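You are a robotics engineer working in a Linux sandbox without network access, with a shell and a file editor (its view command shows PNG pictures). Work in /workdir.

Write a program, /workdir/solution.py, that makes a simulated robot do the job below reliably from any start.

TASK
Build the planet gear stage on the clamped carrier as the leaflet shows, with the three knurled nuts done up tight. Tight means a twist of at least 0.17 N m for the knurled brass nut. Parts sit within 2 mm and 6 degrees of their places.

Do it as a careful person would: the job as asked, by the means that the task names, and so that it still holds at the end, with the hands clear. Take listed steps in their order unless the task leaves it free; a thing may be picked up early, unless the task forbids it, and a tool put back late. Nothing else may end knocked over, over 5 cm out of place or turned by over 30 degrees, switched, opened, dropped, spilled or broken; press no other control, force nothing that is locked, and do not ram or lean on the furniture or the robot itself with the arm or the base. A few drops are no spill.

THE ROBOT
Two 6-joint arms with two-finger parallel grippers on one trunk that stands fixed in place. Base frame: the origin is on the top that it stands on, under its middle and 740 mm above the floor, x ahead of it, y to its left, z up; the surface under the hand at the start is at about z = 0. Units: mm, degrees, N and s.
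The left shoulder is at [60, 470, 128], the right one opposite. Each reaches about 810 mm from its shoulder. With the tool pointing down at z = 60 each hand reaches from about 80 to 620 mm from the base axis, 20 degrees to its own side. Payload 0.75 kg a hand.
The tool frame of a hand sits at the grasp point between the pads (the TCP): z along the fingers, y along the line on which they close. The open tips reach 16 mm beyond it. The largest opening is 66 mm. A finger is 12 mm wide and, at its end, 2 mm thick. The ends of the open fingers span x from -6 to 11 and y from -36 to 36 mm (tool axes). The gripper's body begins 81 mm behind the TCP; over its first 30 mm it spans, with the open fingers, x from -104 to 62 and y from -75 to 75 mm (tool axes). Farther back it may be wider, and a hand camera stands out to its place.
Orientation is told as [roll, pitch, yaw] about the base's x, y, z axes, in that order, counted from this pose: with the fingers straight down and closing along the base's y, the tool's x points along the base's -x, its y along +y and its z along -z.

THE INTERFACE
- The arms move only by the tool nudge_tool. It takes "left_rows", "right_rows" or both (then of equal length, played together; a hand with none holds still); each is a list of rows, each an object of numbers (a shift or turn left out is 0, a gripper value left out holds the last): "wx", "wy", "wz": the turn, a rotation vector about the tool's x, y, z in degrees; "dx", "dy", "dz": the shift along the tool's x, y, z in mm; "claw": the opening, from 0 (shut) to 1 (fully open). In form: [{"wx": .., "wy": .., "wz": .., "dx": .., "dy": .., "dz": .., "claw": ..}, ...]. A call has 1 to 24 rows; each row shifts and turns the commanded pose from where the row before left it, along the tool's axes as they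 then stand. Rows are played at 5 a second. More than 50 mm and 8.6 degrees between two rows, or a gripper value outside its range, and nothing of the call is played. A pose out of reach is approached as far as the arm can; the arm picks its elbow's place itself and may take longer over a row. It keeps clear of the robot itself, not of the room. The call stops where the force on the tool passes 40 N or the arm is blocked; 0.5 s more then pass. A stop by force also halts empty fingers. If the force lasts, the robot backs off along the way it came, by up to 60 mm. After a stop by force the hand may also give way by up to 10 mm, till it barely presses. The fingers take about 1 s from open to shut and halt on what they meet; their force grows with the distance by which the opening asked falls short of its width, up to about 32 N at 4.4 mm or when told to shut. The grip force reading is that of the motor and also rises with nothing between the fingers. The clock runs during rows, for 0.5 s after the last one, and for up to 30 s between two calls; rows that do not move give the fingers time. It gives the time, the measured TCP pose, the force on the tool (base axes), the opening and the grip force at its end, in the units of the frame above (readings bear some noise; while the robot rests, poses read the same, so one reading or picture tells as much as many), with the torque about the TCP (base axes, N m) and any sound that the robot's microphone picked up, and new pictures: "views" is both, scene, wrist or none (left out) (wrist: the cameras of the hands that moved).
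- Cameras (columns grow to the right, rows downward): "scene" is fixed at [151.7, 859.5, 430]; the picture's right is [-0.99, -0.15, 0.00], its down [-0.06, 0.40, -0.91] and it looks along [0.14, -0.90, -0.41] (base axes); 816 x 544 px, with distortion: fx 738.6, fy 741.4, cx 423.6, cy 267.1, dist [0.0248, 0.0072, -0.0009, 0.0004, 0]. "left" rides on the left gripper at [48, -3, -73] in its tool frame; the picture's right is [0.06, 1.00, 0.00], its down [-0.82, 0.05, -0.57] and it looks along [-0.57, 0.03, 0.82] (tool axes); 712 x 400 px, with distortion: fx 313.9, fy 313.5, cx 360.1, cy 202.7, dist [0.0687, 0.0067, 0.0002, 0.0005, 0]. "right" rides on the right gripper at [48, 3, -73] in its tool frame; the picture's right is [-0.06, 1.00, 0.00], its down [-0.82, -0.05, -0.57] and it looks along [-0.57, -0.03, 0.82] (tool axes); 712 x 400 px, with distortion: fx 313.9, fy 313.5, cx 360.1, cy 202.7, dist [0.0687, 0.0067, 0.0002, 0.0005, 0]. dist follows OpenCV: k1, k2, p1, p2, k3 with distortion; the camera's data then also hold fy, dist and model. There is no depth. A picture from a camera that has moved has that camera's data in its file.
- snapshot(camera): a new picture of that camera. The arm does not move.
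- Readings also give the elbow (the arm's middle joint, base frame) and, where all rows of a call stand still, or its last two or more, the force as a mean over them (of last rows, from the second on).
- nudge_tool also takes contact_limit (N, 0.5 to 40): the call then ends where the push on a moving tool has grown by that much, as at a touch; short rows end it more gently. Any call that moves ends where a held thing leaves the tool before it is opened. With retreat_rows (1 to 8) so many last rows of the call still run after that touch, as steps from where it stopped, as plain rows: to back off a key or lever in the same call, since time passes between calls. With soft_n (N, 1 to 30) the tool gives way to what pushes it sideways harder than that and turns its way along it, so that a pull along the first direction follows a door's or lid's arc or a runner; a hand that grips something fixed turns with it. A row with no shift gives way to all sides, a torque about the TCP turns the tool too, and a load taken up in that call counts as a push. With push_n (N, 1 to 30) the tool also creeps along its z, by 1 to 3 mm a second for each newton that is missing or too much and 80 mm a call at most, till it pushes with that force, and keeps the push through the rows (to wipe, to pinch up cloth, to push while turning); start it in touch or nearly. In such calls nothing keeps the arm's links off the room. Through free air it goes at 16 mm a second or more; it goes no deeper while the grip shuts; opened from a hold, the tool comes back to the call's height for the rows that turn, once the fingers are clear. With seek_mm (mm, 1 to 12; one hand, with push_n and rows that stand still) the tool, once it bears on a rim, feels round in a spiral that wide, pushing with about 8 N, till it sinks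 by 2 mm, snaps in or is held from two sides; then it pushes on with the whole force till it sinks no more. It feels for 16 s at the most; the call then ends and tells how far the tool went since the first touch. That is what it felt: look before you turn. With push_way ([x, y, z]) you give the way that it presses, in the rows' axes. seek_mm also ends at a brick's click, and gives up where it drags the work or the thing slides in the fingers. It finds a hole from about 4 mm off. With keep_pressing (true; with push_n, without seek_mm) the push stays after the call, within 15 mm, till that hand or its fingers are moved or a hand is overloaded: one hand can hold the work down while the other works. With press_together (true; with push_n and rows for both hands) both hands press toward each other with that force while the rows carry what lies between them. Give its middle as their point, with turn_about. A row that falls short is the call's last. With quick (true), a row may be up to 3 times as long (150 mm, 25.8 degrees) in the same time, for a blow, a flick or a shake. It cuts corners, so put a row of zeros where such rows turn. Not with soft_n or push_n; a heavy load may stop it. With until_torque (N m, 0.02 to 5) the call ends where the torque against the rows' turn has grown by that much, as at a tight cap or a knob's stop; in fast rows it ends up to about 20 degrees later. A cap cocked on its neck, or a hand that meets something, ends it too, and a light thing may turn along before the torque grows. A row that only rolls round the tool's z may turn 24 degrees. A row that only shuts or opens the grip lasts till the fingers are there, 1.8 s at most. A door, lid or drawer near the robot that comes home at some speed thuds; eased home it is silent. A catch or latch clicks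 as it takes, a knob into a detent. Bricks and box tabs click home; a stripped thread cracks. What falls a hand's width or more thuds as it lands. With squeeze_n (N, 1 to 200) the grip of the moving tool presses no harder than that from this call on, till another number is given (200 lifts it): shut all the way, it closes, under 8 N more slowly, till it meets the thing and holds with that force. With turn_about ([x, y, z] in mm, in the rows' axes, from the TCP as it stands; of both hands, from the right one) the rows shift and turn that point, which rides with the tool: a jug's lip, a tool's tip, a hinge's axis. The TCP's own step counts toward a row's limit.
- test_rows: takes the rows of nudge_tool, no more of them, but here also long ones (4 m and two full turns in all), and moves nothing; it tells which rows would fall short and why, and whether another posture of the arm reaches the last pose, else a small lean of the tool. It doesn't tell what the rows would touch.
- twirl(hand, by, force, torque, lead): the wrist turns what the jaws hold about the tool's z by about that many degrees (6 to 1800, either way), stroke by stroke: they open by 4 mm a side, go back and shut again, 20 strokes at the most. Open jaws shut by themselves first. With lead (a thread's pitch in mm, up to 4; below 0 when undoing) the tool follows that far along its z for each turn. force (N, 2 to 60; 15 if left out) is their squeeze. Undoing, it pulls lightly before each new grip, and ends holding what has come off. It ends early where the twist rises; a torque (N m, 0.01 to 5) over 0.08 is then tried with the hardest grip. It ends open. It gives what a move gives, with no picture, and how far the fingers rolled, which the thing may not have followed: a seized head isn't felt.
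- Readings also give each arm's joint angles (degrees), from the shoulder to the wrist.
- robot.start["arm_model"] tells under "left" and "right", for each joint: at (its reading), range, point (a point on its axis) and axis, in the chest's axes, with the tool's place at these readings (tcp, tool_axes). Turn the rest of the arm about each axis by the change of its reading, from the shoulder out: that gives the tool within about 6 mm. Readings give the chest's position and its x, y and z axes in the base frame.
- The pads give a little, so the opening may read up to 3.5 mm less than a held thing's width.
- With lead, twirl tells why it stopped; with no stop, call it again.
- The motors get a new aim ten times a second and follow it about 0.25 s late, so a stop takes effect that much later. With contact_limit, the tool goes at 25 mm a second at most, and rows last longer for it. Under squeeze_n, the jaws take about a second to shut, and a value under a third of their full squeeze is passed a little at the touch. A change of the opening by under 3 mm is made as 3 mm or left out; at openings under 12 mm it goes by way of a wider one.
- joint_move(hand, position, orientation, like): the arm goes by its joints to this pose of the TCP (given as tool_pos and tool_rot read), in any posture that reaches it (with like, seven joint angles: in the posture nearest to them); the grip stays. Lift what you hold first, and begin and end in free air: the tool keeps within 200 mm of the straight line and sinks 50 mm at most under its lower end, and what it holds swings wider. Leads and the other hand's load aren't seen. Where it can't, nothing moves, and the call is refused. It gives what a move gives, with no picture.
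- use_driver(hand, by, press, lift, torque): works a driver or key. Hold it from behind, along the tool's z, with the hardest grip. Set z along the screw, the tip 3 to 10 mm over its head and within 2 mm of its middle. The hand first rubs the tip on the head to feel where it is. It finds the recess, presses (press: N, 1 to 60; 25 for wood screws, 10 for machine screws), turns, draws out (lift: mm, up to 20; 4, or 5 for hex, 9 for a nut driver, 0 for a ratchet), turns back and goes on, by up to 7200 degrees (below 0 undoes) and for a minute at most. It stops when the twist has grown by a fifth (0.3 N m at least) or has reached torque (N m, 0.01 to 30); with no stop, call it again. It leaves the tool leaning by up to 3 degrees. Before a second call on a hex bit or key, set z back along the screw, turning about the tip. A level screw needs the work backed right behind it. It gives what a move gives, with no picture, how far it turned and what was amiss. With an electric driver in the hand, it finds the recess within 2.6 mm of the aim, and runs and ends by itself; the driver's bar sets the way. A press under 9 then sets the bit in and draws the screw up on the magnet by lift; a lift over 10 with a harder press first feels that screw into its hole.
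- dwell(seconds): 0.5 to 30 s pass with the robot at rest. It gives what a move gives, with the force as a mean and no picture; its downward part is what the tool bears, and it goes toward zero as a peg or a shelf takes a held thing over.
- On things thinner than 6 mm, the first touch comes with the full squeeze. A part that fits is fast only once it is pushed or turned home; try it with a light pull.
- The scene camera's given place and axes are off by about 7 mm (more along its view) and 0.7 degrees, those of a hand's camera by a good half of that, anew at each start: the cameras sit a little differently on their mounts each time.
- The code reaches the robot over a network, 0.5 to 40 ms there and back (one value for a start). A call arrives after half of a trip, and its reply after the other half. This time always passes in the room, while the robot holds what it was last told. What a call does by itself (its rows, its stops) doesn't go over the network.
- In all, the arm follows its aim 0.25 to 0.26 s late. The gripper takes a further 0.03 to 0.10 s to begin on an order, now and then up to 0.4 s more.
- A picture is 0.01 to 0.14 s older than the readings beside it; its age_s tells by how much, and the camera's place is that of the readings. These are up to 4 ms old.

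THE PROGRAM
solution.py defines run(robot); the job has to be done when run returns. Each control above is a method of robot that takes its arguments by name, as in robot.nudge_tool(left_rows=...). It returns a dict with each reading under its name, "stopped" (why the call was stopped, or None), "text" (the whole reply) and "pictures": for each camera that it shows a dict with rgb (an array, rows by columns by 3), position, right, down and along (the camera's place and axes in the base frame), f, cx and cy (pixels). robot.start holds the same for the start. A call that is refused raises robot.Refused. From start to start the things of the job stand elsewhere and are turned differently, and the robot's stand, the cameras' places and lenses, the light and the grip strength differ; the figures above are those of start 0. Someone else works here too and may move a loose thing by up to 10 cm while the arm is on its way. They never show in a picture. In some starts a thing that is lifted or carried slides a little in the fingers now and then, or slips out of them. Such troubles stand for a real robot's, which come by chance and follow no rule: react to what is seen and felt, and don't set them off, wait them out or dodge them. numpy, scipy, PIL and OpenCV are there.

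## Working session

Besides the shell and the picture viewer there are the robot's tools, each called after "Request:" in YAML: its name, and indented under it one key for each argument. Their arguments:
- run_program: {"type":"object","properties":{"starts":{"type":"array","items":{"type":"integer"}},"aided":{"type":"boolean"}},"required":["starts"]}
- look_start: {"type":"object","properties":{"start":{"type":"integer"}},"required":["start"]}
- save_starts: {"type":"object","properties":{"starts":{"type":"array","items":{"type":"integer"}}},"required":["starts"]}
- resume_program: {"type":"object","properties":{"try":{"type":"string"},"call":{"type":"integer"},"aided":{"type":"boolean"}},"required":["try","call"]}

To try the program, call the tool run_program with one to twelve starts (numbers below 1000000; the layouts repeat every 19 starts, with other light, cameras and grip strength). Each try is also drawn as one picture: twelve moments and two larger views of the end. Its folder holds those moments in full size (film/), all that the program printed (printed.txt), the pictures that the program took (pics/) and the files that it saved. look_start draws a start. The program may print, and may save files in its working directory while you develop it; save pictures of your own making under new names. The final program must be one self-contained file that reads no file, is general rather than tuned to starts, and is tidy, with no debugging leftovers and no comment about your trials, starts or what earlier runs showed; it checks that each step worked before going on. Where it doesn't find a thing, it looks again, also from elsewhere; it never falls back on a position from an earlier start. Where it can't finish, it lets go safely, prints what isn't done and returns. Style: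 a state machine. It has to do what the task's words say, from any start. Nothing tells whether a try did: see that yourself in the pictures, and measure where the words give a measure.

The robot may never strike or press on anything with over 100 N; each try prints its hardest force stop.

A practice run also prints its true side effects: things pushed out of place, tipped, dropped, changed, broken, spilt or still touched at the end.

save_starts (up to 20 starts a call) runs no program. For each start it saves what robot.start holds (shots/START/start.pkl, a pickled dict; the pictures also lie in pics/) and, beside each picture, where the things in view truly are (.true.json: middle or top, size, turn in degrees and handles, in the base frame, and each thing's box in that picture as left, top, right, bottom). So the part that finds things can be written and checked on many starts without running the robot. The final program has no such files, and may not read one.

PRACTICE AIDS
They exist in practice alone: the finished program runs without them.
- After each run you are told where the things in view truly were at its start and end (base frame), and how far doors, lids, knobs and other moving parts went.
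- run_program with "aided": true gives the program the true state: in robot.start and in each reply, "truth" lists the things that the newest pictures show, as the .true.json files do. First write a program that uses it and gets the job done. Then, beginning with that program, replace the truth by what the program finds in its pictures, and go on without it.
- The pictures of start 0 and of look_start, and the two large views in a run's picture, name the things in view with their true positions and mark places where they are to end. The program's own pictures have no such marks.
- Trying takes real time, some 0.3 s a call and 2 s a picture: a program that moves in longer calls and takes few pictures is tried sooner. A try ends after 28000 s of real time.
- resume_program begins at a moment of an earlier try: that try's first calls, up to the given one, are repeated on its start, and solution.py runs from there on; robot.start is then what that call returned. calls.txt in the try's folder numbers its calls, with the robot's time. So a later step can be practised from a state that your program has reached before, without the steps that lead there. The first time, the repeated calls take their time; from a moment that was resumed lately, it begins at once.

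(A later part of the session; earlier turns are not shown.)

```bash
cd /workdir; cat src/00_head.py src/10_geometry.py src/20_edges.py src/30_fingers.py src/40_shapes.py
```

```text
"""Builds the planet gear stage on the clamped carrier."""

from dataclasses import dataclass
from functools import cached_property

import cv2
import numpy as np
from scipy.spatial.transform import Rotation

# ---------------------------------------------------------------- geometry (mm, degrees)

UP = np.array([0.0, 0.0, 1.0])
TOOL_DOWN = np.diag([-1.0, 1.0, -1.0])


def rot(vector):
    """Rotation matrix of a rotation vector."""
    return cv2.Rodrigues(np.radians(np.asarray(vector, float)))[0]


def rotvec(matrix):
    """Rotation vector of a rotation matrix or a pose."""
    return Rotation.from_matrix(matrix[:3, :3]).as_rotvec(degrees=True)


def pose(rotation=None, position=(0, 0, 0)):
    out = np.eye(4)
    if rotation is not None:
        out[:3, :3] = rotation
    out[:3, 3] = position
    return out


def upright(x, y, z=0.0, yaw=0.0):
    return pose(rot([0, 0, yaw]), [x, y, z])


def shifted(frame, by):
    return pose(frame[:3, :3], frame[:3, 3] + by)


def stepped(frame, step):
    """The pose after a shift and a turn about its own origin, both in the outer axes."""
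    return pose(rot(step[3:]) @ frame[:3, :3], frame[:3, 3] + step[:3])


def step_between(a, b):
    """The step that takes pose a to pose b."""
    return np.r_[b[:3, 3] - a[:3, 3], rotvec(b[:3, :3] @ a[:3, :3].T)]


def inverse(frame):
    return pose(frame[:3, :3].T, -frame[:3, :3].T @ frame[:3, 3])


def apply(frame, points):
    return np.asarray(points, float) @ frame[:3, :3].T + frame[:3, 3]


def polar(radius, angle):
    return radius * np.array([np.cos(np.radians(angle)), np.sin(np.radians(angle))])


def bearing_of(vector):
    return np.degrees(np.arctan2(vector[1], vector[0]))


def yaw_of(frame):
    return bearing_of(frame[:2, 0])


def tilt_of(frame):
    return np.degrees(np.arccos(np.clip(frame[2, 2], -1, 1)))


def wrap(angle, period=360.0):
    return (angle + period / 2) % period - period / 2


def norm(vector):
    return float(np.linalg.norm(vector))


def unit(vectors):
    return vectors / (np.linalg.norm(vectors, axis=-1, keepdims=True) + 1e-12)


# ---------------------------------------------------------------- pictures and edge fitting

class Shape:
    """Edges of a thing in its own frame, and the upright tubes that make it opaque.

    rims: (x, y, radius, z, arc, weight), where arc says which half shows as an edge.
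    sides: (x, y, radius, z0, z1, weight), the outlines of upright cylinders.
    lines: (from, to, facing, weight), seen only from the side that facing points to.
    tubes: (x, y, inner radius, outer radius, z0, z1).
    """

    ALL, NEAR, FAR = 0, 1, -1

    def __init__(self, rims=(), sides=(), lines=(), tubes=()):
        self.rims, self.sides, self.lines = list(rims), list(sides), list(lines)
        self.tubes = np.array(list(tubes), float).reshape(-1, 6)

    def moved(self, x, y, z, yaw=0.0):
        frame = upright(x, y, z, yaw)

        def xy(item):
            return tuple(apply(frame, [item[0], item[1], 0])[:2])

        return Shape([(*xy(r), r[2], r[3] + z, *r[4:]) for r in self.rims],
                     [(*xy(s), s[2], s[3] + z, s[4] + z, s[5]) for s in self.sides],
                     [(apply(frame, a), apply(frame, b), frame[:3, :3] @ n, w) for a, b, n, w in self.lines],
                     [(*xy(t), t[2], t[3], t[4] + z, t[5] + z) for t in self.tubes])

    def __add__(self, other):
        return Shape(self.rims + other.rims, self.sides + other.sides, self.lines + other.lines,
                     np.vstack([self.tubes, other.tubes]))

    def samples(self, eye, spacing):
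        """Points, tangents and weights along the edges, for a camera at eye."""
        out = []
        for x, y, radius, z, arc, weight in self.rims:
            angles = np.linspace(0, 2 * np.pi, max(12, int(6.3 * radius / spacing)), endpoint=False)
            outward = np.c_[np.cos(angles), np.sin(angles), 0 * angles]
            if arc:
                outward = outward[arc * outward[:, :2] @ unit(eye[:2] - (x, y)) > -0.1]
            out.append((outward * radius + (x, y, z), np.cross(UP, outward), weight))
        lines = [(a, b, weight) for a, b, facing, weight in self.lines if np.dot(facing, eye - a) >= 0]
        for x, y, radius, z0, z1, weight in self.sides:
            away = eye[:2] - (x, y)
            if norm(away) > 1.2 * radius:
                half = np.degrees(np.arccos(radius / norm(away)))
                for sign in (-1, 1):
                    foot = polar(radius, bearing_of(away) + sign * half) + (x, y)
                    lines.append(((*foot, z0), (*foot, z1), weight))
        for a, b, weight in lines:
            along = np.subtract(b, a)
            count = max(2, int(norm(along) / spacing))
            shares = (np.arange(count)[:, None] + 0.5) / count
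            out.append((a + shares * along, np.tile(unit(along), (count, 1)), weight))
        return (np.vstack([o[0] for o in out]), np.vstack([o[1] for o in out]),
                np.concatenate([np.full(len(o[0]), float(o[2])) for o in out]))

    def hides(self, points, eye, margin=-0.25):
        """Which of the points lie behind a tube, grown by margin, for a camera at eye."""
        hidden = np.zeros(len(points), bool)
        ray = eye - points
        rise = np.where(abs(ray[:, 2]) < 1e-6, 1e-6, ray[:, 2])
        flat = (ray[:, :2] ** 2).sum(1) + 1e-9
        for x, y, inner, outer, z0, z1 in self.tubes:
            a, b = (z0 - margin - points[:, 2]) / rise, (z1 + margin - points[:, 2]) / rise
            enter, leave = np.maximum(np.minimum(a, b), 0), np.minimum(np.maximum(a, b), 1)
            start = points[:, :2] - (x, y)
            closest = np.clip(-(start * ray[:, :2]).sum(1) / flat, enter, leave)
            near, first, last = (np.linalg.norm(start + t[:, None] * ray[:, :2], axis=1)
                                 for t in (closest, enter, leave))
            hidden |= (leave > enter) & (near < outer + margin) & (np.maximum(first, last) > inner - margin)
        return hidden

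    def gap(self, points):
        """How near the points come to a tube."""
        x, y, inner, outer, z0, z1 = self.tubes.T[:, :, None]
        radius = np.hypot(points[:, 0] - x, points[:, 1] - y)
        aside = np.maximum(radius - outer, np.where(inner > 0, inner - radius, -99))
        over = np.maximum(points[:, 2] - z1, z0 - points[:, 2])
        apart = np.hypot(np.maximum(aside, 0), np.maximum(over, 0)) + np.minimum(np.maximum(aside, over), 0)
        return float(apart.min(initial=99))


@dataclass
class Fit:
    pose: np.ndarray
    score: float          # share of the visible edge points that lie on an edge of the picture
    count: int            # number of visible edge points
    info: np.ndarray      # what the edges alone tell about a step of the pose


class View:
    """A picture, the pose of its camera, and the pixels that the fingers leave free."""

    def __init__(self, picture):
        self.rgb = picture['rgb'].astype(np.float32)
        self.focal = np.array([picture['f'], picture.get('fy', picture['f'])])
        self.centre = np.array([picture['cx'], picture['cy']])
        self.dist = np.array(picture.get('dist', np.zeros(5)), float)
        axes = np.array([picture['right'], picture['down'], picture['along']]).T
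        self.camera = pose(Rotation.from_matrix(axes).as_matrix(), picture['position'])
        self.free = np.ones(self.rgb.shape[:2], bool)
        self.smooth = cv2.GaussianBlur(self.rgb, (0, 0), 0.7)

    @property
    def eye(self):
        return self.camera[:3, 3]

    def project(self, points):
        local = apply(inverse(self.camera), points)
        flat = local[..., :2] / np.maximum(local[..., 2:], 1.0)
        x, y = flat[..., 0], flat[..., 1]
        r2 = np.minimum(x * x + y * y, 4.0)
        k1, k2, p1, p2, k3 = self.dist
        gain = 1 + r2 * (k1 + r2 * (k2 + r2 * k3))
        bent = np.stack([x * gain + 2 * p1 * x * y + p2 * (r2 + 2 * x * x),
                         y * gain + 2 * p2 * x * y + p1 * (r2 + 2 * y * y)], -1)
        return bent * self.focal + self.centre

    def rays(self, pixels):
        lens = np.array([[self.focal[0], 0, self.centre[0]], [0, self.focal[1], self.centre[1]], [0, 0, 1]])
        flat = cv2.undistortPoints(np.array(pixels, float).reshape(-1, 1, 2), lens, self.dist).reshape(-1, 2)
        return np.c_[flat, np.ones(len(flat))] @ self.camera[:3, :3].T

    def on_level(self, pixels, z):
        """Where the rays through the pixels meet the level z."""
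        rays = self.rays(pixels)
        return self.eye + rays * ((z - self.eye[2]) / np.minimum(rays[:, 2:], -0.05))

    def shows(self, pixels, border=3):
        height, width = self.free.shape
        u, v = np.round(pixels).astype(int).T
        inside = (u >= border) & (u < width - border) & (v >= border) & (v < height - border)
        return inside & self.free[np.clip(v, 0, height - 1), np.clip(u, 0, width - 1)]

    def edges(self, shape, frame, cover=(), pitch=3.0):
        """The shape's visible edge points, their tangents and weights, about pitch pixels apart.

        cover lists the (shape, pose) pairs of other things that may be in the way.
        """
        eye = apply(inverse(frame), self.eye)
        points, tangents, weights = shape.samples(eye, pitch * norm(eye) / self.focal[0])
        world = apply(frame, points)
        keep = self.shows(self.project(world))
        keep[keep] = ~shape.hides(points[keep], eye)
        for other, other_frame in cover:
            back = inverse(other_frame)
            keep[keep] = ~other.hides(apply(back, world[keep]), apply(back, self.eye), 0.7)
        return points[keep], tangents[keep], weights[keep]

    def normals(self, frame, points, tangents):
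        """The pixels of edge points and the edges' normals there."""
        pixels = self.project(apply(frame, points))
        along = unit(self.project(apply(frame, points + 0.1 * tangents)) - pixels)
        return pixels, along[:, ::-1] * (1, -1)

    def nearest_edges(self, pixels, normals, reach):
        """Offset along each normal to the likeliest edge within reach, and that edge's contrast."""
        offsets = np.arange(-np.ceil(reach) - 1, np.ceil(reach) + 1.1, 0.5)
        grid = (pixels[:, None] + offsets[:, None] * normals[:, None]).astype(np.float32)
        aside = (0.8 * normals[:, None, ::-1] * (1, -1)).astype(np.float32)
        profile = sum(cv2.remap(self.smooth, grid + side * aside, None, cv2.INTER_CUBIC,
                                borderMode=cv2.BORDER_REPLICATE) for side in (-1, 1)) / 2
        slope = np.linalg.norm(profile[:, 2:] - profile[:, :-2], axis=2)
        before, here, after = slope[:, :-2], slope[:, 1:-1], slope[:, 2:]
        contrast = here / (profile[:, 2:-2].mean(2) + 40)
        merit = np.sqrt(contrast) * np.exp(-(offsets[2:-2] / reach) ** 2) * (here >= before) * (here > after)
        at = np.arange(len(pixels)), merit.argmax(1)
        fine = 0.25 * (before[at] - after[at]) / np.minimum(before[at] - 2 * here[at] + after[at], -1e-6)
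        return offsets[2:-2][at[1]] + np.clip(fine, -0.25, 0.25), contrast[at] * (merit[at] > 0)

    def match(self, frame, points, tangents, weights, reach):
        """Offsets to the picture's edges, their robust weights, and their rates of change with a step."""
        pixels, normals = self.normals(frame, points, tangents)
        offsets, contrast = self.nearest_edges(pixels, normals, reach)
        trust = weights * np.clip(contrast / 0.08 - 0.25, 0, 1) / (1 + (offsets / (0.4 * reach)) ** 2) ** 2
        world = apply(frame, points)
        shift = np.stack([((self.project(world + 0.1 * axis) - pixels) * normals).sum(1) * 10
                          for axis in np.eye(3)], 1)
        return offsets, trust, np.c_[shift, np.radians(np.cross(world - frame[:3, 3], shift))]

    def fit(self, shape, frame, spread, cover=(), reaches=(4, 3, 2, 1.5, 1.5), prior=None):
        """Pose of the shape that lays its edges on the picture's, starting at frame.

        spread gives how far the pose may lie from the prior (frame, if left out): six standard
        deviations or their covariance.
        """
        prior = frame if prior is None else prior
        spread = np.asarray(spread, float)
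        stiffness = np.linalg.inv(spread if spread.ndim == 2 else np.diag(spread ** 2))
        for reach in reaches:
            points, tangents, weights = self.edges(shape, frame, cover)
            if len(points) < 8:
                return Fit(frame, 0.0, len(points), np.zeros((6, 6)))
            for _ in range(2):
                offsets, trust, rates = self.match(frame, points, tangents, weights, reach)
                weighted = rates.T * trust * (1.5 / reach) ** 2
                info = weighted @ rates
                pull = weighted @ offsets + stiffness @ step_between(frame, prior)
                frame = stepped(frame, np.linalg.solve(info + stiffness, pull))
        return Fit(frame, float(trust.sum() / weights.sum()), len(points), info)

    def find(self, shape, frame, spread, cover=()):
        """Like fit, for a shape that may lie many pixels from where frame puts it."""
        sight = unit(frame[:3, 3] - self.eye)
        deep = np.sqrt(sight @ spread[:3, :3] @ sight)
        radius = 2 + 3 * np.sqrt(np.linalg.eigvalsh(spread[:3, :3])[-1])
        starts = [self.search(shape, shifted(frame, depth * sight), radius, cover)
                  for depth in ((-1.3 * deep, 0, 1.3 * deep) if deep > 4 else (0,))]
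        if abs(self.project(starts[0][:3, 3]) - self.project(frame[:3, 3])).max() > 2:
            starts.append(frame)
        reaches = (9, 7, 5, 4, 3, 2, 2) if radius > 12 else (5, 3, 2, 2)
        return max((self.fit(shape, start, spread, cover, reaches, frame) for start in starts),
                   key=lambda fit: fit.score)

    def search(self, shape, frame, radius, cover=()):
        """The frame, shifted across the line of sight by up to radius mm to where its edges fit best."""
        points, tangents, weights = self.edges(shape, frame, cover, pitch=4.0)
        if len(points) < 8:
            return frame
        middle = apply(frame, points.mean(0))
        depth = (middle - self.eye) @ self.camera[:3, 2]
        span = int(np.ceil(radius * self.focal[0] / depth))
        pixels, normals = self.normals(frame, points, tangents)
        ways = np.round(bearing_of(normals.T) / 22.5).astype(int) % 8
        maps = np.pad(self.edge_maps, ((0, 0), (span, span), (span, span)), constant_values=0.15)
        votes = np.zeros((2 * span + 1, 2 * span + 1), np.float32)
        for (u, v), way, weight in zip(np.round(pixels).astype(int), ways, weights):
            votes += weight * maps[way, v:v + 2 * span + 1, u:u + 2 * span + 1]
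        best = np.array(np.unravel_index(votes.argmax(), votes.shape))[::-1] - span
        return shifted(frame, self.eye + depth * self.rays(self.project(middle) + best)[0] - middle)

    @cached_property
    def edge_maps(self):
        """For eight directions, how clearly each pixel lies on an edge across that direction."""
        image = cv2.GaussianBlur(self.rgb, (0, 0), 1.2)
        light = image.mean(2, keepdims=True) + 40
        gx, gy = (cv2.Sobel(image, -1, *order, scale=0.125) / light for order in ((1, 0), (0, 1)))
        xx, xy, yy = (gx * gx).sum(2), (gx * gy).sum(2), (gy * gy).sum(2)
        total = xx + yy + 1e-9
        strength = np.clip(np.sqrt(total) / 0.08 - 0.15, 0, 1)
        maps = []
        for way in range(8):
            c, s = polar(1, 22.5 * way).astype(np.float32)
            maps.append(np.where(self.free, strength * ((c * c * xx + 2 * c * s * xy + s * s * yy) / total) ** 3, 0.15))
        return np.array(maps, np.float32)

    @cached_property
    def tint(self):
        """Redness, blueness and brightness (logarithms), each counted from the green table's."""
        logs = np.log(cv2.GaussianBlur(self.rgb, (0, 0), 1.0) + 4)
        tint = np.dstack([logs[..., 0] - logs[..., 1], logs[..., 2] - logs[..., 1], logs[..., 1]])
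        table = (tint[..., 0] < -0.18) & (tint[..., 1] < -0.04) & (tint[..., 2] > 4.1)
        return tint - np.median(tint[table] if table.sum() > 500 else tint.reshape(-1, 3), axis=0)


# ---------------------------------------------------------------- the fingers (tool axes)

FULL_OPENING = 66.0
TIP = 16.0                                  # how far the fingertips reach beyond the TCP
TIP_FRONT, TIP_BACK = 8.4, -1.45            # where a fingertip's end lies along x
FRONT_EDGE = np.array([0.201, 0.436, -1.0])
BACK_EDGE = np.array([-0.362, 0.101, -1.0])


def finger_corners(opening):
    """Outer front, inner front and inner back corner of the fingertip on the +y side."""
    y = opening / 2 - 0.04
    return np.array([[TIP_FRONT, y + 1.96, TIP], [TIP_FRONT, y, TIP], [TIP_BACK, y, TIP]])


def finger_shape(opening):
    outer, front, back = finger_corners(opening)
    edges = [(front - (1, 0, 0), back + (1, 0, 0), 2), (back + 2 * BACK_EDGE, back + 38 * BACK_EDGE, 1),
             (outer + 2 * FRONT_EDGE, outer + 36 * FRONT_EDGE, 1)]
    return Shape(lines=[(a * (1, side, 1), b * (1, side, 1), np.zeros(3), weight)
                        for side in (-1, 1) for a, b, weight in edges])


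def finger_points(opening):
    """Points all over the lower part of both fingers."""
    outer, front, back = finger_corners(opening)
    sections = []
    for height in (0, 3, 6, 10, 14, 19, 25, 32, 43):
        a, b = outer + height * FRONT_EDGE, back + height * BACK_EDGE
        sections += [np.linspace(a, (b[0], a[1], a[2]), 4), np.linspace((a[0], b[1], a[2]), b, 4)]
    return np.vstack([np.vstack(sections) * (1, side, 1) for side in (-1, 1)])


def blank_fingers(view, tool, opening):
    """Marks the pixels of the view that the fingers cover."""
    outer, front, back = finger_corners(opening)
    root = outer + 43 * FRONT_EDGE
    outline = np.vstack([np.linspace(root + (0, 75, 0), root, 6), np.linspace(root, outer, 6), [front],
                         np.linspace(back, back + 75 * BACK_EDGE, 8)])
    covered = np.zeros(view.free.shape, np.uint8)
    for side in (-1, 1):
        pixels = view.project(apply(tool, outline * (1, side, 1)))
        pixels = np.vstack([pixels, [pixels[-1, 0], 1000], [pixels[0, 0], 1000]])
        cv2.fillPoly(covered, [np.round(pixels).astype(np.int32)], 1)
    view.free &= cv2.dilate(covered, np.ones((7, 7), np.uint8)) == 0


def camera_mount(view, tool, opening):
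    """The camera's true pose in the tool's axes, from the fingers in its picture, and the fit's score."""
    shape = finger_shape(opening)
    fits = [view.fit(shape, view.search(shape, shifted(tool, depth * view.camera[:3, 2]), 14),
                     [5, 5, 5, 0.25, 0.25, 0.25], reaches=(6, 4, 3, 2, 1.5, 1.5), prior=tool)
            for depth in np.arange(-18, 19, 3)]
    best = max(fits, key=lambda fit: fit.score)
    return inverse(best.pose) @ view.camera, best.score


# ---------------------------------------------------------------- the carrier and the parts

DISC = 24.0                                   # height of the carrier's disc over the table
PIN_ANGLES, PIN_CIRCLE = (0, 120, 240), 27.0
STUD_ANGLES, STUD_CIRCLE = (60, 180, 300), 28.95
ALL, NEAR, FAR = Shape.ALL, Shape.NEAR, Shape.FAR


def carrier_shape():
    """The carrier, about the point of the table under its middle; x points at a pin's hole."""
    rims = [(0, 0, 57.25, DISC, ALL, 1), (0, 0, 5.28, DISC - 0.6, ALL, 1.5)]
    sides, lines, tubes = [], [], [(0, 0, 0, 56.5, 10, DISC - 1)]
    for pin, stud in zip(PIN_ANGLES, STUD_ANGLES):
        rims.append((*polar(PIN_CIRCLE, pin), 5.25, DISC - 0.6, ALL, 1.5))
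        x, y = polar(STUD_CIRCLE, stud)
        rims += [(x, y, 5.85, DISC, NEAR, 0.7), (x, y, 6.0, DISC + 19.5, ALL, 0.5), (x, y, 2.85, DISC + 38.8, FAR, 0.5)]
        sides += [(x, y, 5.85, DISC + 1, DISC + 18, 0.7), (x, y, 3.0, DISC + 21, DISC + 38, 0.7)]
        tubes += [(x, y, 0, 5.8, DISC, DISC + 19.5), (x, y, 0, 2.85, DISC, DISC + 38.8)]
    for a in (-1, 1):
        lines.append(((62.9 * a, -82, 10.2), (62.9 * a, 82, 10.2), (-a, 0, 0), 0.7))
        tubes += [(0, a * y, 0, 12, 10, 22) for y in (60, 72, 80)]
        for b in (-1, 1):
            lines.append(((14 * b, 90.6 * a, 10.2), (55 * b, 90.6 * a, 10.2), (0, -a, 0), 0.7))
            rims += [(51.7 * a, 79.6 * b, 4.3, 13.6, FAR, 0.7), (51.7 * a, 79.6 * b, 4.3, 10.4, NEAR, 0.7)]
    return Shape(rims, sides, lines, tubes)


CARRIER = carrier_shape()


def turned(rims, sides, tubes):
    """A shape made of circles, cylinders and tubes about one axis."""
    return Shape([(0, 0, *rim) for rim in rims], [(0, 0, *side) for side in sides], (),
                 [(0, 0, *tube) for tube in tubes])


@dataclass(frozen=True, eq=False)
class Kind:
    name: str
    shape: Shape
    height: float
    radius: float
    width: float        # between the fingers that hold it
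    hold: float         # how far below its top the fingertips go
    period: float = 0   # the turn after which it looks the same; 0 if it is round


PIN = Kind('pin', turned([(3.8, 39, ALL, 1), (4.96, 37.7, NEAR, 1), (4.92, 0.5, NEAR, 0.7)], [(4.92, 2, 37, 0.7)],
                         [(0, 3.5, 0, 38.5), (0, 4.7, 2, 37)]), 39, 5, 10, 14)
BUSH = Kind('bush', turned([(10.8, 1.6, ALL, 1), (7.42, 1.8, NEAR, 0.5), (6.85, 19, ALL, 0.7), (5.17, 18.9, ALL, 1)],
                           [(7.42, 3, 18, 1)], [(5.5, 7.1, 1, 18.3), (5.5, 10.3, 0, 1.2)]), 19, 11, 15, 10)
PLANET = Kind('planet', turned([(12.58, 16, ALL, 1), (8.37, 16, NEAR, 1), (7.6, 15, FAR, 1), (7.85, 0, FAR, 0.4)], [],
                               [(8.6, 12, 0, 15.7), (8.6, 15, 1, 13)]), 16, 16.7, 33, 10, 24)
RING = Kind('ring', turned([(53, 18, ALL, 1), (52.9, 0, NEAR, 1), (44.8, 18, FAR, 0.3)], [(53, 1, 17, 1)],
                           [(45.5, 52.5, 0, 17.5), (41, 46, 1, 15)]), 18, 53, 12.5, 9, 360 / 42)
SUN = Kind('sun', turned([(3.75, 54, ALL, 1), (4.96, 52.5, NEAR, 1), (7.0, 38.6, ALL, 1), (9.47, 26.8, ALL, 1),
                          (6.92, 26.8, NEAR, 1)], [(4.96, 40, 52, 0.7), (6.92, 28, 37, 0.7)],
                         [(0, 3.5, 0, 53.5), (0, 4.7, 0, 52), (0, 6.7, 10, 38), (0, 9.2, 10, 26.3), (0, 12, 11, 24)]),
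           54, 13.7, 10, 12, 30)
PLATE = Kind('plate', turned([(37.65, 8, ALL, 1), (37.8, 0, NEAR, 0.4), (16.4, 17, ALL, 0.7), (13.4, 16, ALL, 0.7),
                              (16.15, 8, NEAR, 0.7), (7.13, 9, ALL, 1)], [(16.15, 9, 16, 0.7)],
                             [(14, 15.7, 7, 16.5), (7.6, 37.2, 0, 7.6)])
             + Shape([(*polar(PIN_CIRCLE, angle), 5.4, 8, ALL, 1.5) for angle in PIN_ANGLES]
                     + [(*polar(STUD_CIRCLE, angle), 3.6, 8, ALL, 1.5) for angle in STUD_ANGLES]), 17, 38, 32.5, 7, 120)
BEARING = Kind('bearing', turned([(12.93, 8, ALL, 1), (10.63, 8, ALL, 1), (7.58, 8, ALL, 1), (5.22, 8, ALL, 1)],
                                 [(12.95, 0.5, 7, 0.4)], [(5.5, 12.6, 0, 7.7)]), 8, 13, 26, 5)
NUT = Kind('nut', turned([(11.65, 22, ALL, 1), (3.39, 22, ALL, 1.5), (12.0, 10.8, NEAR, 0.7), (6.9, 0, NEAR, 0.7)],
                         [(12.0, 11.5, 21, 0.7), (6.9, 0.5, 10, 0.7)], [(3.6, 11.4, 11, 21.7), (3.6, 6.6, 0, 11)]),
           22, 12, 24, 9)
KINDS = (PIN, BUSH, PLANET, RING, SUN, PLATE, BEARING, NUT)
```

```bash
cd /workdir; cat src/50_kinematics.py src/60_arm.py src/65_plan.py
```

```text
# ---------------------------------------------------------------- kinematics and calibration

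HANDS = ('left', 'right')
JOINTS = [0, 1, 3, 4, 5, 6]     # waist, shoulder, elbow, forearm roll, wrist pitch, wrist roll
WAIST_LIMIT = 76.0              # beyond it the arm would meet the trunk
HAND_LENGTH = 199.7             # from the wrist to the TCP


class Chain:
    """The kinematics of one arm, for joint angles as its motors read them."""

    def __init__(self, start, hand):
        model = start['arm_model'][hand]
        chest = pose(np.array(start['chest axes']).T, start['chest position'])
        self.zero = np.array(model['at'])[JOINTS]
        self.axes = unit(np.array(model['axis'])[JOINTS]) @ chest[:3, :3].T
        self.points = apply(chest, np.array(model['point'])[JOINTS])
        self.tool = chest @ pose(Rotation.from_matrix(np.array(model['tool_axes']).T).as_matrix(), model['tcp'])
        self.low, self.high = (np.array(model['range'])[JOINTS] + (6, -6)).T
        self.high[0], self.low[2] = WAIST_LIMIT, 20.0
        self.shoulder = self.points[1]

    def links(self, angles):
        """The tool's pose, and each joint's axis and a point on it."""
        frame, axes, points = np.eye(4), [], []
        for axis, point, turn in zip(self.axes, self.points, angles - self.zero):
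            axes.append(frame[:3, :3] @ axis)
            points.append(frame[:3, :3] @ point + frame[:3, 3])
            rotation = rot(axis * turn)
            frame = frame @ pose(rotation, point - rotation @ point)
        return frame @ self.tool, np.array(axes), np.array(points)

    def forward(self, angles):
        return self.links(angles)[0]

    def rates(self, angles, about=None):
        """The tool's step (told about a point, else the TCP) for a degree of each joint."""
        tool, axes, points = self.links(angles)
        about = tool[:3, 3] if about is None else about
        return np.vstack([np.radians(np.cross(axes, about - points)).T, axes.T])

    def load(self, angles):
        """About the torque (N m) that the arm's own weight puts on each joint."""
        tool, axes, points = self.links(angles)
        wrist = tool[:3, 3] - HAND_LENGTH * tool[:3, 2]
        masses = [(1, 0.8, 0.3 * points[1] + 0.7 * points[2]), (2, 0.73, 0.37 * points[2] + 0.63 * wrist),
                  (5, 0.57, wrist + 92 * tool[:3, 2])]
        return np.array([sum(axes[joint] @ np.cross(at - points[joint], -0.00981 * mass * UP)
                             for last, mass, at in masses if joint <= last) for joint in range(6)])

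    def solve(self, target, near=None):
        """Joint angles that give the pose, or None if it's out of reach."""
        if near is None:
            wrist = target[:3, 3] - HAND_LENGTH * target[:3, 2]
            turn = bearing_of(wrist - self.shoulder) - bearing_of(self.points[4] - self.shoulder)
            near = np.array([wrap(self.zero[0] + self.axes[0, 2] * turn), 15, 95, 0, 70, 0])
            near[5] = rotvec(target[:3, :3] @ self.forward(near)[:3, :3].T) @ self.links(near)[1][5]
        angles = np.array(near, float)
        for _ in range(25):
            miss = step_between(self.forward(angles), target)
            if abs(miss).max() < 0.01:
                return angles
            rates = self.rates(angles)
            change = np.linalg.solve(rates.T @ rates + 1e-3 * np.eye(6), rates.T @ miss)
            angles += change * min(1.0, 25 / abs(change).max())
        return None

    def allows(self, angles):
        return angles is not None and bool(np.all((self.low <= angles) & (angles <= self.high)))


class Calibration:
    """Kalman filter for how far each joint truly stands from its reading, and for where things are.

    Each arm has six offsets and three compliances (shoulder, elbow, wrist pitch). The carrier has a
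    place and a turn, and the loose part that is being watched has a place on the table.
    """

    ARM = {'left': slice(0, 9), 'right': slice(9, 18)}
    CARRIER, WATCHED = slice(18, 22), slice(22, 24)
    DRIFT = np.array([0.05, 0.07, 0.1, 0.15, 0.15, 0.1])     # offsets' wander over 30 degrees of travel

    def __init__(self):
        self.state = np.r_[[0, 0.8, 0, 0, 0, 0, -0.11, 0, 0] * 2, np.zeros(6)]
        self.covariance = np.diag(np.r_[[1.5, 1.0, 1.2, 4.0, 1.2, 3.5, 0.06, 0.3, 0.6] * 2, 20, 20, 2, 3, 1, 1] ** 2)

    @property
    def carrier(self):
        return upright(*self.state[self.CARRIER])

    @property
    def table(self):
        return self.state[self.CARRIER][2]

    @property
    def watched(self):
        return upright(*self.state[self.WATCHED], self.table)

    def watch(self, place, spread):
        self.state[self.WATCHED] = place[:2]
        self.covariance[self.WATCHED, :] = self.covariance[:, self.WATCHED] = 0
        self.covariance[self.WATCHED, self.WATCHED] = spread ** 2 * np.eye(2)

    @staticmethod
    def terms(chain, angles):
        return np.c_[np.eye(6), np.diag(chain.load(angles))[:, [1, 2, 4]]]

    def error(self, hand, chain, angles):
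        return self.terms(chain, angles) @ self.state[self.ARM[hand]]

    def travelled(self, hand, change):
        at = np.arange(6) + self.ARM[hand].start
        self.covariance[at, at] += self.DRIFT ** 2 * min(abs(change).max() / 30, 1.5)

    def sensitivity(self, hand, chain, angles, frame, on_carrier):
        """How the seen pose of the carrier, or else of the watched part, changes with the state."""
        rates = np.zeros((6, len(self.state)))
        true_angles = angles + self.error(hand, chain, angles)
        rates[:, self.ARM[hand]] = -chain.rates(true_angles, frame[:3, 3]) @ self.terms(chain, angles)
        rates[2, self.CARRIER.start + 2] = 1
        if on_carrier:
            rates[[0, 1, 5], self.CARRIER.start + np.array([0, 1, 3])] = 1
        else:
            rates[:2, self.WATCHED] = np.eye(2)
        return rates

    def spread(self, rates, scatter):
        return rates @ self.covariance @ rates.T + np.diag(np.square(scatter))

    def update(self, rates, spread, step, info):
        """Takes in a fit that moved a thing by step from where it was expected within spread."""
        stiffness = np.linalg.inv(spread)
        gain = self.covariance @ rates.T @ stiffness
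        self.state = self.state + gain @ step
        self.covariance = self.covariance - gain @ (spread - np.linalg.inv(info + stiffness)) @ gain.T


# ---------------------------------------------------------------- one arm

class Blocked(Exception):
    """A move could not be made, or was stopped on its way."""


class Arm:
    """Moves one hand to true poses and looks through its camera."""

    ROW_SHIFT, ROW_TURN = 40.0, 7.8
    FINE = np.array([0.05, 0.1, 0.1, 0.15, 0.15, 0.2])       # joint errors not worth a move

    def __init__(self, robot, hand, calibration):
        self.robot, self.hand, self.calibration = robot, hand, calibration
        self.chain = Chain(robot.start, hand)
        self.angles = np.array(robot.start[f'{hand}_joint angles'])[JOINTS]
        self.read(robot.start)
        self.resync()
        self.mount, _ = camera_mount(View(robot.start['pictures'][hand]), self.read_tool, self.opening)

    def read(self, reply):
        angles = np.array(reply[f'{self.hand}_joint angles'])[JOINTS]
        self.calibration.travelled(self.hand, angles - self.angles)
        turn = Rotation.from_euler('xyz', reply[f'{self.hand}_tool_rot'], degrees=True).as_matrix()
        self.read_tool = pose(turn @ TOOL_DOWN, reply[f'{self.hand}_tool_pos'])
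        self.angles = angles
        self.opening = reply[f'{self.hand}_opening']
        self.force = np.array(reply[f'{self.hand}_wrist_force'])
        self.picture = reply.get('pictures', {}).get(self.hand)

    def resync(self):
        """After a call that chose its own end, the commanded pose is about the measured one."""
        self.command, self.slack, self.lag = self.angles.copy(), np.zeros(6), np.zeros(6)

    @property
    def error(self):
        return self.calibration.error(self.hand, self.chain, self.angles)

    @property
    def tool(self):
        """The tool's true pose."""
        return self.chain.forward(self.angles + self.error) @ inverse(self.chain.forward(self.angles)) @ self.read_tool

    @property
    def friction(self):
        """How far each joint trails its command before it begins to move."""
        return np.array([0.16, 0.1 + 0.11 * abs(self.chain.load(self.angles)[1]), 0.35, 0.2, 0.3, 0.25])

    def joints_for(self, target, near=None):
        """The readings at which the tool truly has this pose, or None."""
        angles = self.chain.solve(target, near)
        if angles is None:
            return None
        angles = angles - self.calibration.error(self.hand, self.chain, angles - self.error)
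        return angles if self.chain.allows(angles) else None

    def nudge(self, rows, **options):
        """Plays rows; gives the reply, and whether the call ran to its end."""
        reply = self.robot.nudge_tool(**{f'{self.hand}_rows': rows}, **options)
        self.read(reply)
        whole = not reply['stopped'] and not any('out of reach' in key for key in reply)
        if not whole or 'push_n' in options:
            self.resync()
        return reply, whole

    def joints_near(self, target):
        """Like joints_for, in the present posture."""
        step = step_between(self.tool, target)
        close = norm(step[:3]) < 40 and norm(step[3:]) < 10
        goal = self.joints_for(target, self.angles + self.error if close else None)
        if goal is None:
            raise Blocked(f'the {self.hand} hand cannot reach {np.round(target[:3, 3])}')
        return goal

    def go(self, target, **options):
        """Moves the TCP along a line to a true pose."""
        return self.turn(self.joints_near(target) - self.angles, **options)

    def turn(self, change, pace=ROW_SHIFT, **options):
        """Turns the joints by so much, allowing for their friction; pace is the longest step of a row."""
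        change = change * (abs(change) >= self.FINE)
        friction, before = self.friction, self.angles
        take_up = (np.sign(change) * friction - self.slack) * (change != 0)
        start = self.command + take_up
        if not self.play(self.legs(start, start + change, pace), start + change, **options):
            return False
        moved = self.angles - before
        self.slack = np.where(np.sign(change) * moved > 0.3, np.sign(change) * friction,
                              np.clip(self.slack + take_up + change - moved, -friction, friction))
        self.lag = self.command - self.angles
        return True

    def dip(self, target, rise=0.0, circle=0.0, **options):
        """Comes straight down towards a pose, aiming off by the lag that the joints have shown.

        With rise, it first goes up to so far over the pose, so that every joint comes the same way again.
        With circle, it ends in a small round, which shakes what it holds into a hole.
        """
        goal = self.joints_near(target)
        down = np.linalg.solve(self.chain.rates(goal), np.r_[-UP, 0, 0, 0])
        end, path = goal + self.lag, []
        if rise:
            top, back = end - rise * down, np.array([0.55, 2 * self.friction[1], 0, 0, 0, 0])
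            path = [self.command - (0, back[1] + 0.5, 0, 0, 0, 0), top - back, top - back, top]
        start = path[-1] if path else self.command
        count = int(np.clip(abs(self.chain.rates(goal)[2] @ (end - start)) / 2.5 + 1, 2, 10))
        path += [start + (end - start) * np.sin(share) for share in np.linspace(0, 1.3, count + 1)[1:-1]] + [end]
        frames = [self.chain.forward(angles) for angles in path]
        if circle:
            frames += [shifted(frames[-1], np.r_[polar(circle, angle), 0]) for angle in range(0, 420, 60)] + frames[-1:]
        if not self.play([frames], end, **options):
            return False
        self.slack = np.where(abs(down) > 0.02, np.sign(down) * self.friction, 0)
        self.slack[1] += max(goal[1] - self.angles[1], 0)
        return True

    def learn_lag(self, target, share=0.6):
        """Takes note that the last dip should have ended at this pose."""
        self.lag = self.lag + share * (self.joints_near(target) - self.angles)

    def play(self, legs, end, opening=None, look=False):
        """Sends the command through lists of poses, a call for each, to these joint angles."""
        frame, self.command = self.chain.forward(self.command), end
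        for leg in legs:
            rows = [self.row(a, b) for a, b in zip([frame] + leg, leg)]
            frame = leg[-1]
            if opening is not None and leg is legs[0]:
                rows[0]['claw'] = float(min(opening / FULL_OPENING, 1))
            views = {'views': 'wrist'} if look and leg is legs[-1] else {}
            if not self.nudge(rows + [{}] * bool(views), **views)[1]:
                return False
        return True

    def legs(self, start, end, pace):
        """The poses of the rows between two sets of joint angles: one eased list for each call."""
        first, last = self.chain.forward(start), self.chain.forward(end)
        inner = min(200.0, *(norm((f[:3, 3] - self.chain.shoulder)[:2]) for f in (first, last)))

        def at(share):
            place = first[:3, 3] + share * (last[:3, 3] - first[:3, 3])
            out = (place - self.chain.shoulder)[:2]
            place[:2] += unit(out) * max(inner - norm(out), 0)
            return pose(self.chain.forward(start + share * (end - start))[:3, :3], place)

        samples = [at(share) for share in np.linspace(0, 1, 13)]
        steps = np.array([step_between(a, b) for a, b in zip(samples, samples[1:])])
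        length = 12 * max(np.linalg.norm(steps[:, :3], axis=1).max() / pace,
                          np.linalg.norm(steps[:, 3:], axis=1).max() / self.ROW_TURN)
        calls = int(length // 21) + 1
        for count in range(1, 24):
            speeds = np.minimum(np.minimum(np.arange(1, count + 1), np.arange(count, 0, -1)), 3) / 3
            if speeds.sum() >= length / calls:
                break
        return [[at((call + share) / calls) for share in np.cumsum(speeds) / speeds.sum()] for call in range(calls)]

    @staticmethod
    def row(a, b):
        step = inverse(a) @ b
        return dict(zip(('dx', 'dy', 'dz', 'wx', 'wy', 'wz'), map(float, np.r_[step[:3, 3], rotvec(step)])))

    def grip(self, opening, **options):
        self.nudge([{'claw': float(min(opening / FULL_OPENING, 1))}], **options)

    def view(self):
        """The picture that came with the last move, or a new one."""
        if self.picture is None:
            self.picture = self.robot.snapshot(camera=self.hand)['pictures'][self.hand]
        view = View(self.picture)
        view.camera = self.tool @ self.mount
        blank_fingers(view, self.tool, self.opening)
        return view

    def sight(self, view, shape, frame, on_carrier, scatter, least, cover=()):
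        """Finds the carrier or the watched part in the view; a fit that scores least tunes the calibration."""
        rates = self.calibration.sensitivity(self.hand, self.chain, self.angles, frame, on_carrier)
        spread = self.calibration.spread(rates, scatter)
        fit = view.find(shape, frame, spread, cover)
        if fit.score >= least:
            seen = inverse(view.camera) @ fit.pose
            self.calibration.update(rates, spread, step_between(frame, fit.pose), fit.info)
            view.camera = self.tool @ self.mount
            fit.pose = view.camera @ seen
        return fit


# ---------------------------------------------------------------- where the parts go, and how to hold them

@dataclass(frozen=True, eq=False)
class Slot:
    """A part's place on the carrier; heights are those of the part's foot over the table."""

    kind: Kind
    place: tuple
    seat: float
    entry: float        # where it first meets a close fit
    loose: float        # where the fingers let go of it

    def frame(self, carrier, height, turn=0.0):
        return carrier @ upright(*self.place, height, turn)


def leaflet():
    """The slots in the order of the leaflet's steps."""
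    pins = [tuple(polar(PIN_CIRCLE, angle)) for angle in PIN_ANGLES]
    studs = [tuple(polar(STUD_CIRCLE, angle)) for angle in STUD_ANGLES]
    steps = [(PIN, pins, -12, 0, -10), (BUSH, pins, 0, 27.5, 3), (PLANET, pins, 2, 19, 5), (RING, [(0, 0)], 0, 18, 9),
             (SUN, [(0, 0)], -10, 7, -8), (PLATE, [(0, 0)], 20, 39, 22), (BEARING, [(0, 0)], 29, 44, 34.5),
             (NUT, studs, 28, 39, 28)]
    return [Slot(kind, place, *(DISC + height for height in heights))
            for kind, places, *heights in steps for place in places]


RING_WALL = 46.6
SPINS = np.arange(0, 360, 10)


def grasp(kind, spin, lean):
    """The tool's pose in the frame of an upright part that it holds."""
    turn = rot([0, 0, spin]) @ TOOL_DOWN @ rot([0, lean, 0])
    middle = rot([0, 0, spin]) @ [0, RING_WALL * (kind is RING), kind.height - kind.hold / 2]
    return pose(turn, middle - turn @ [0 if kind is NUT else 3, 0, TIP - kind.hold / 2])
```

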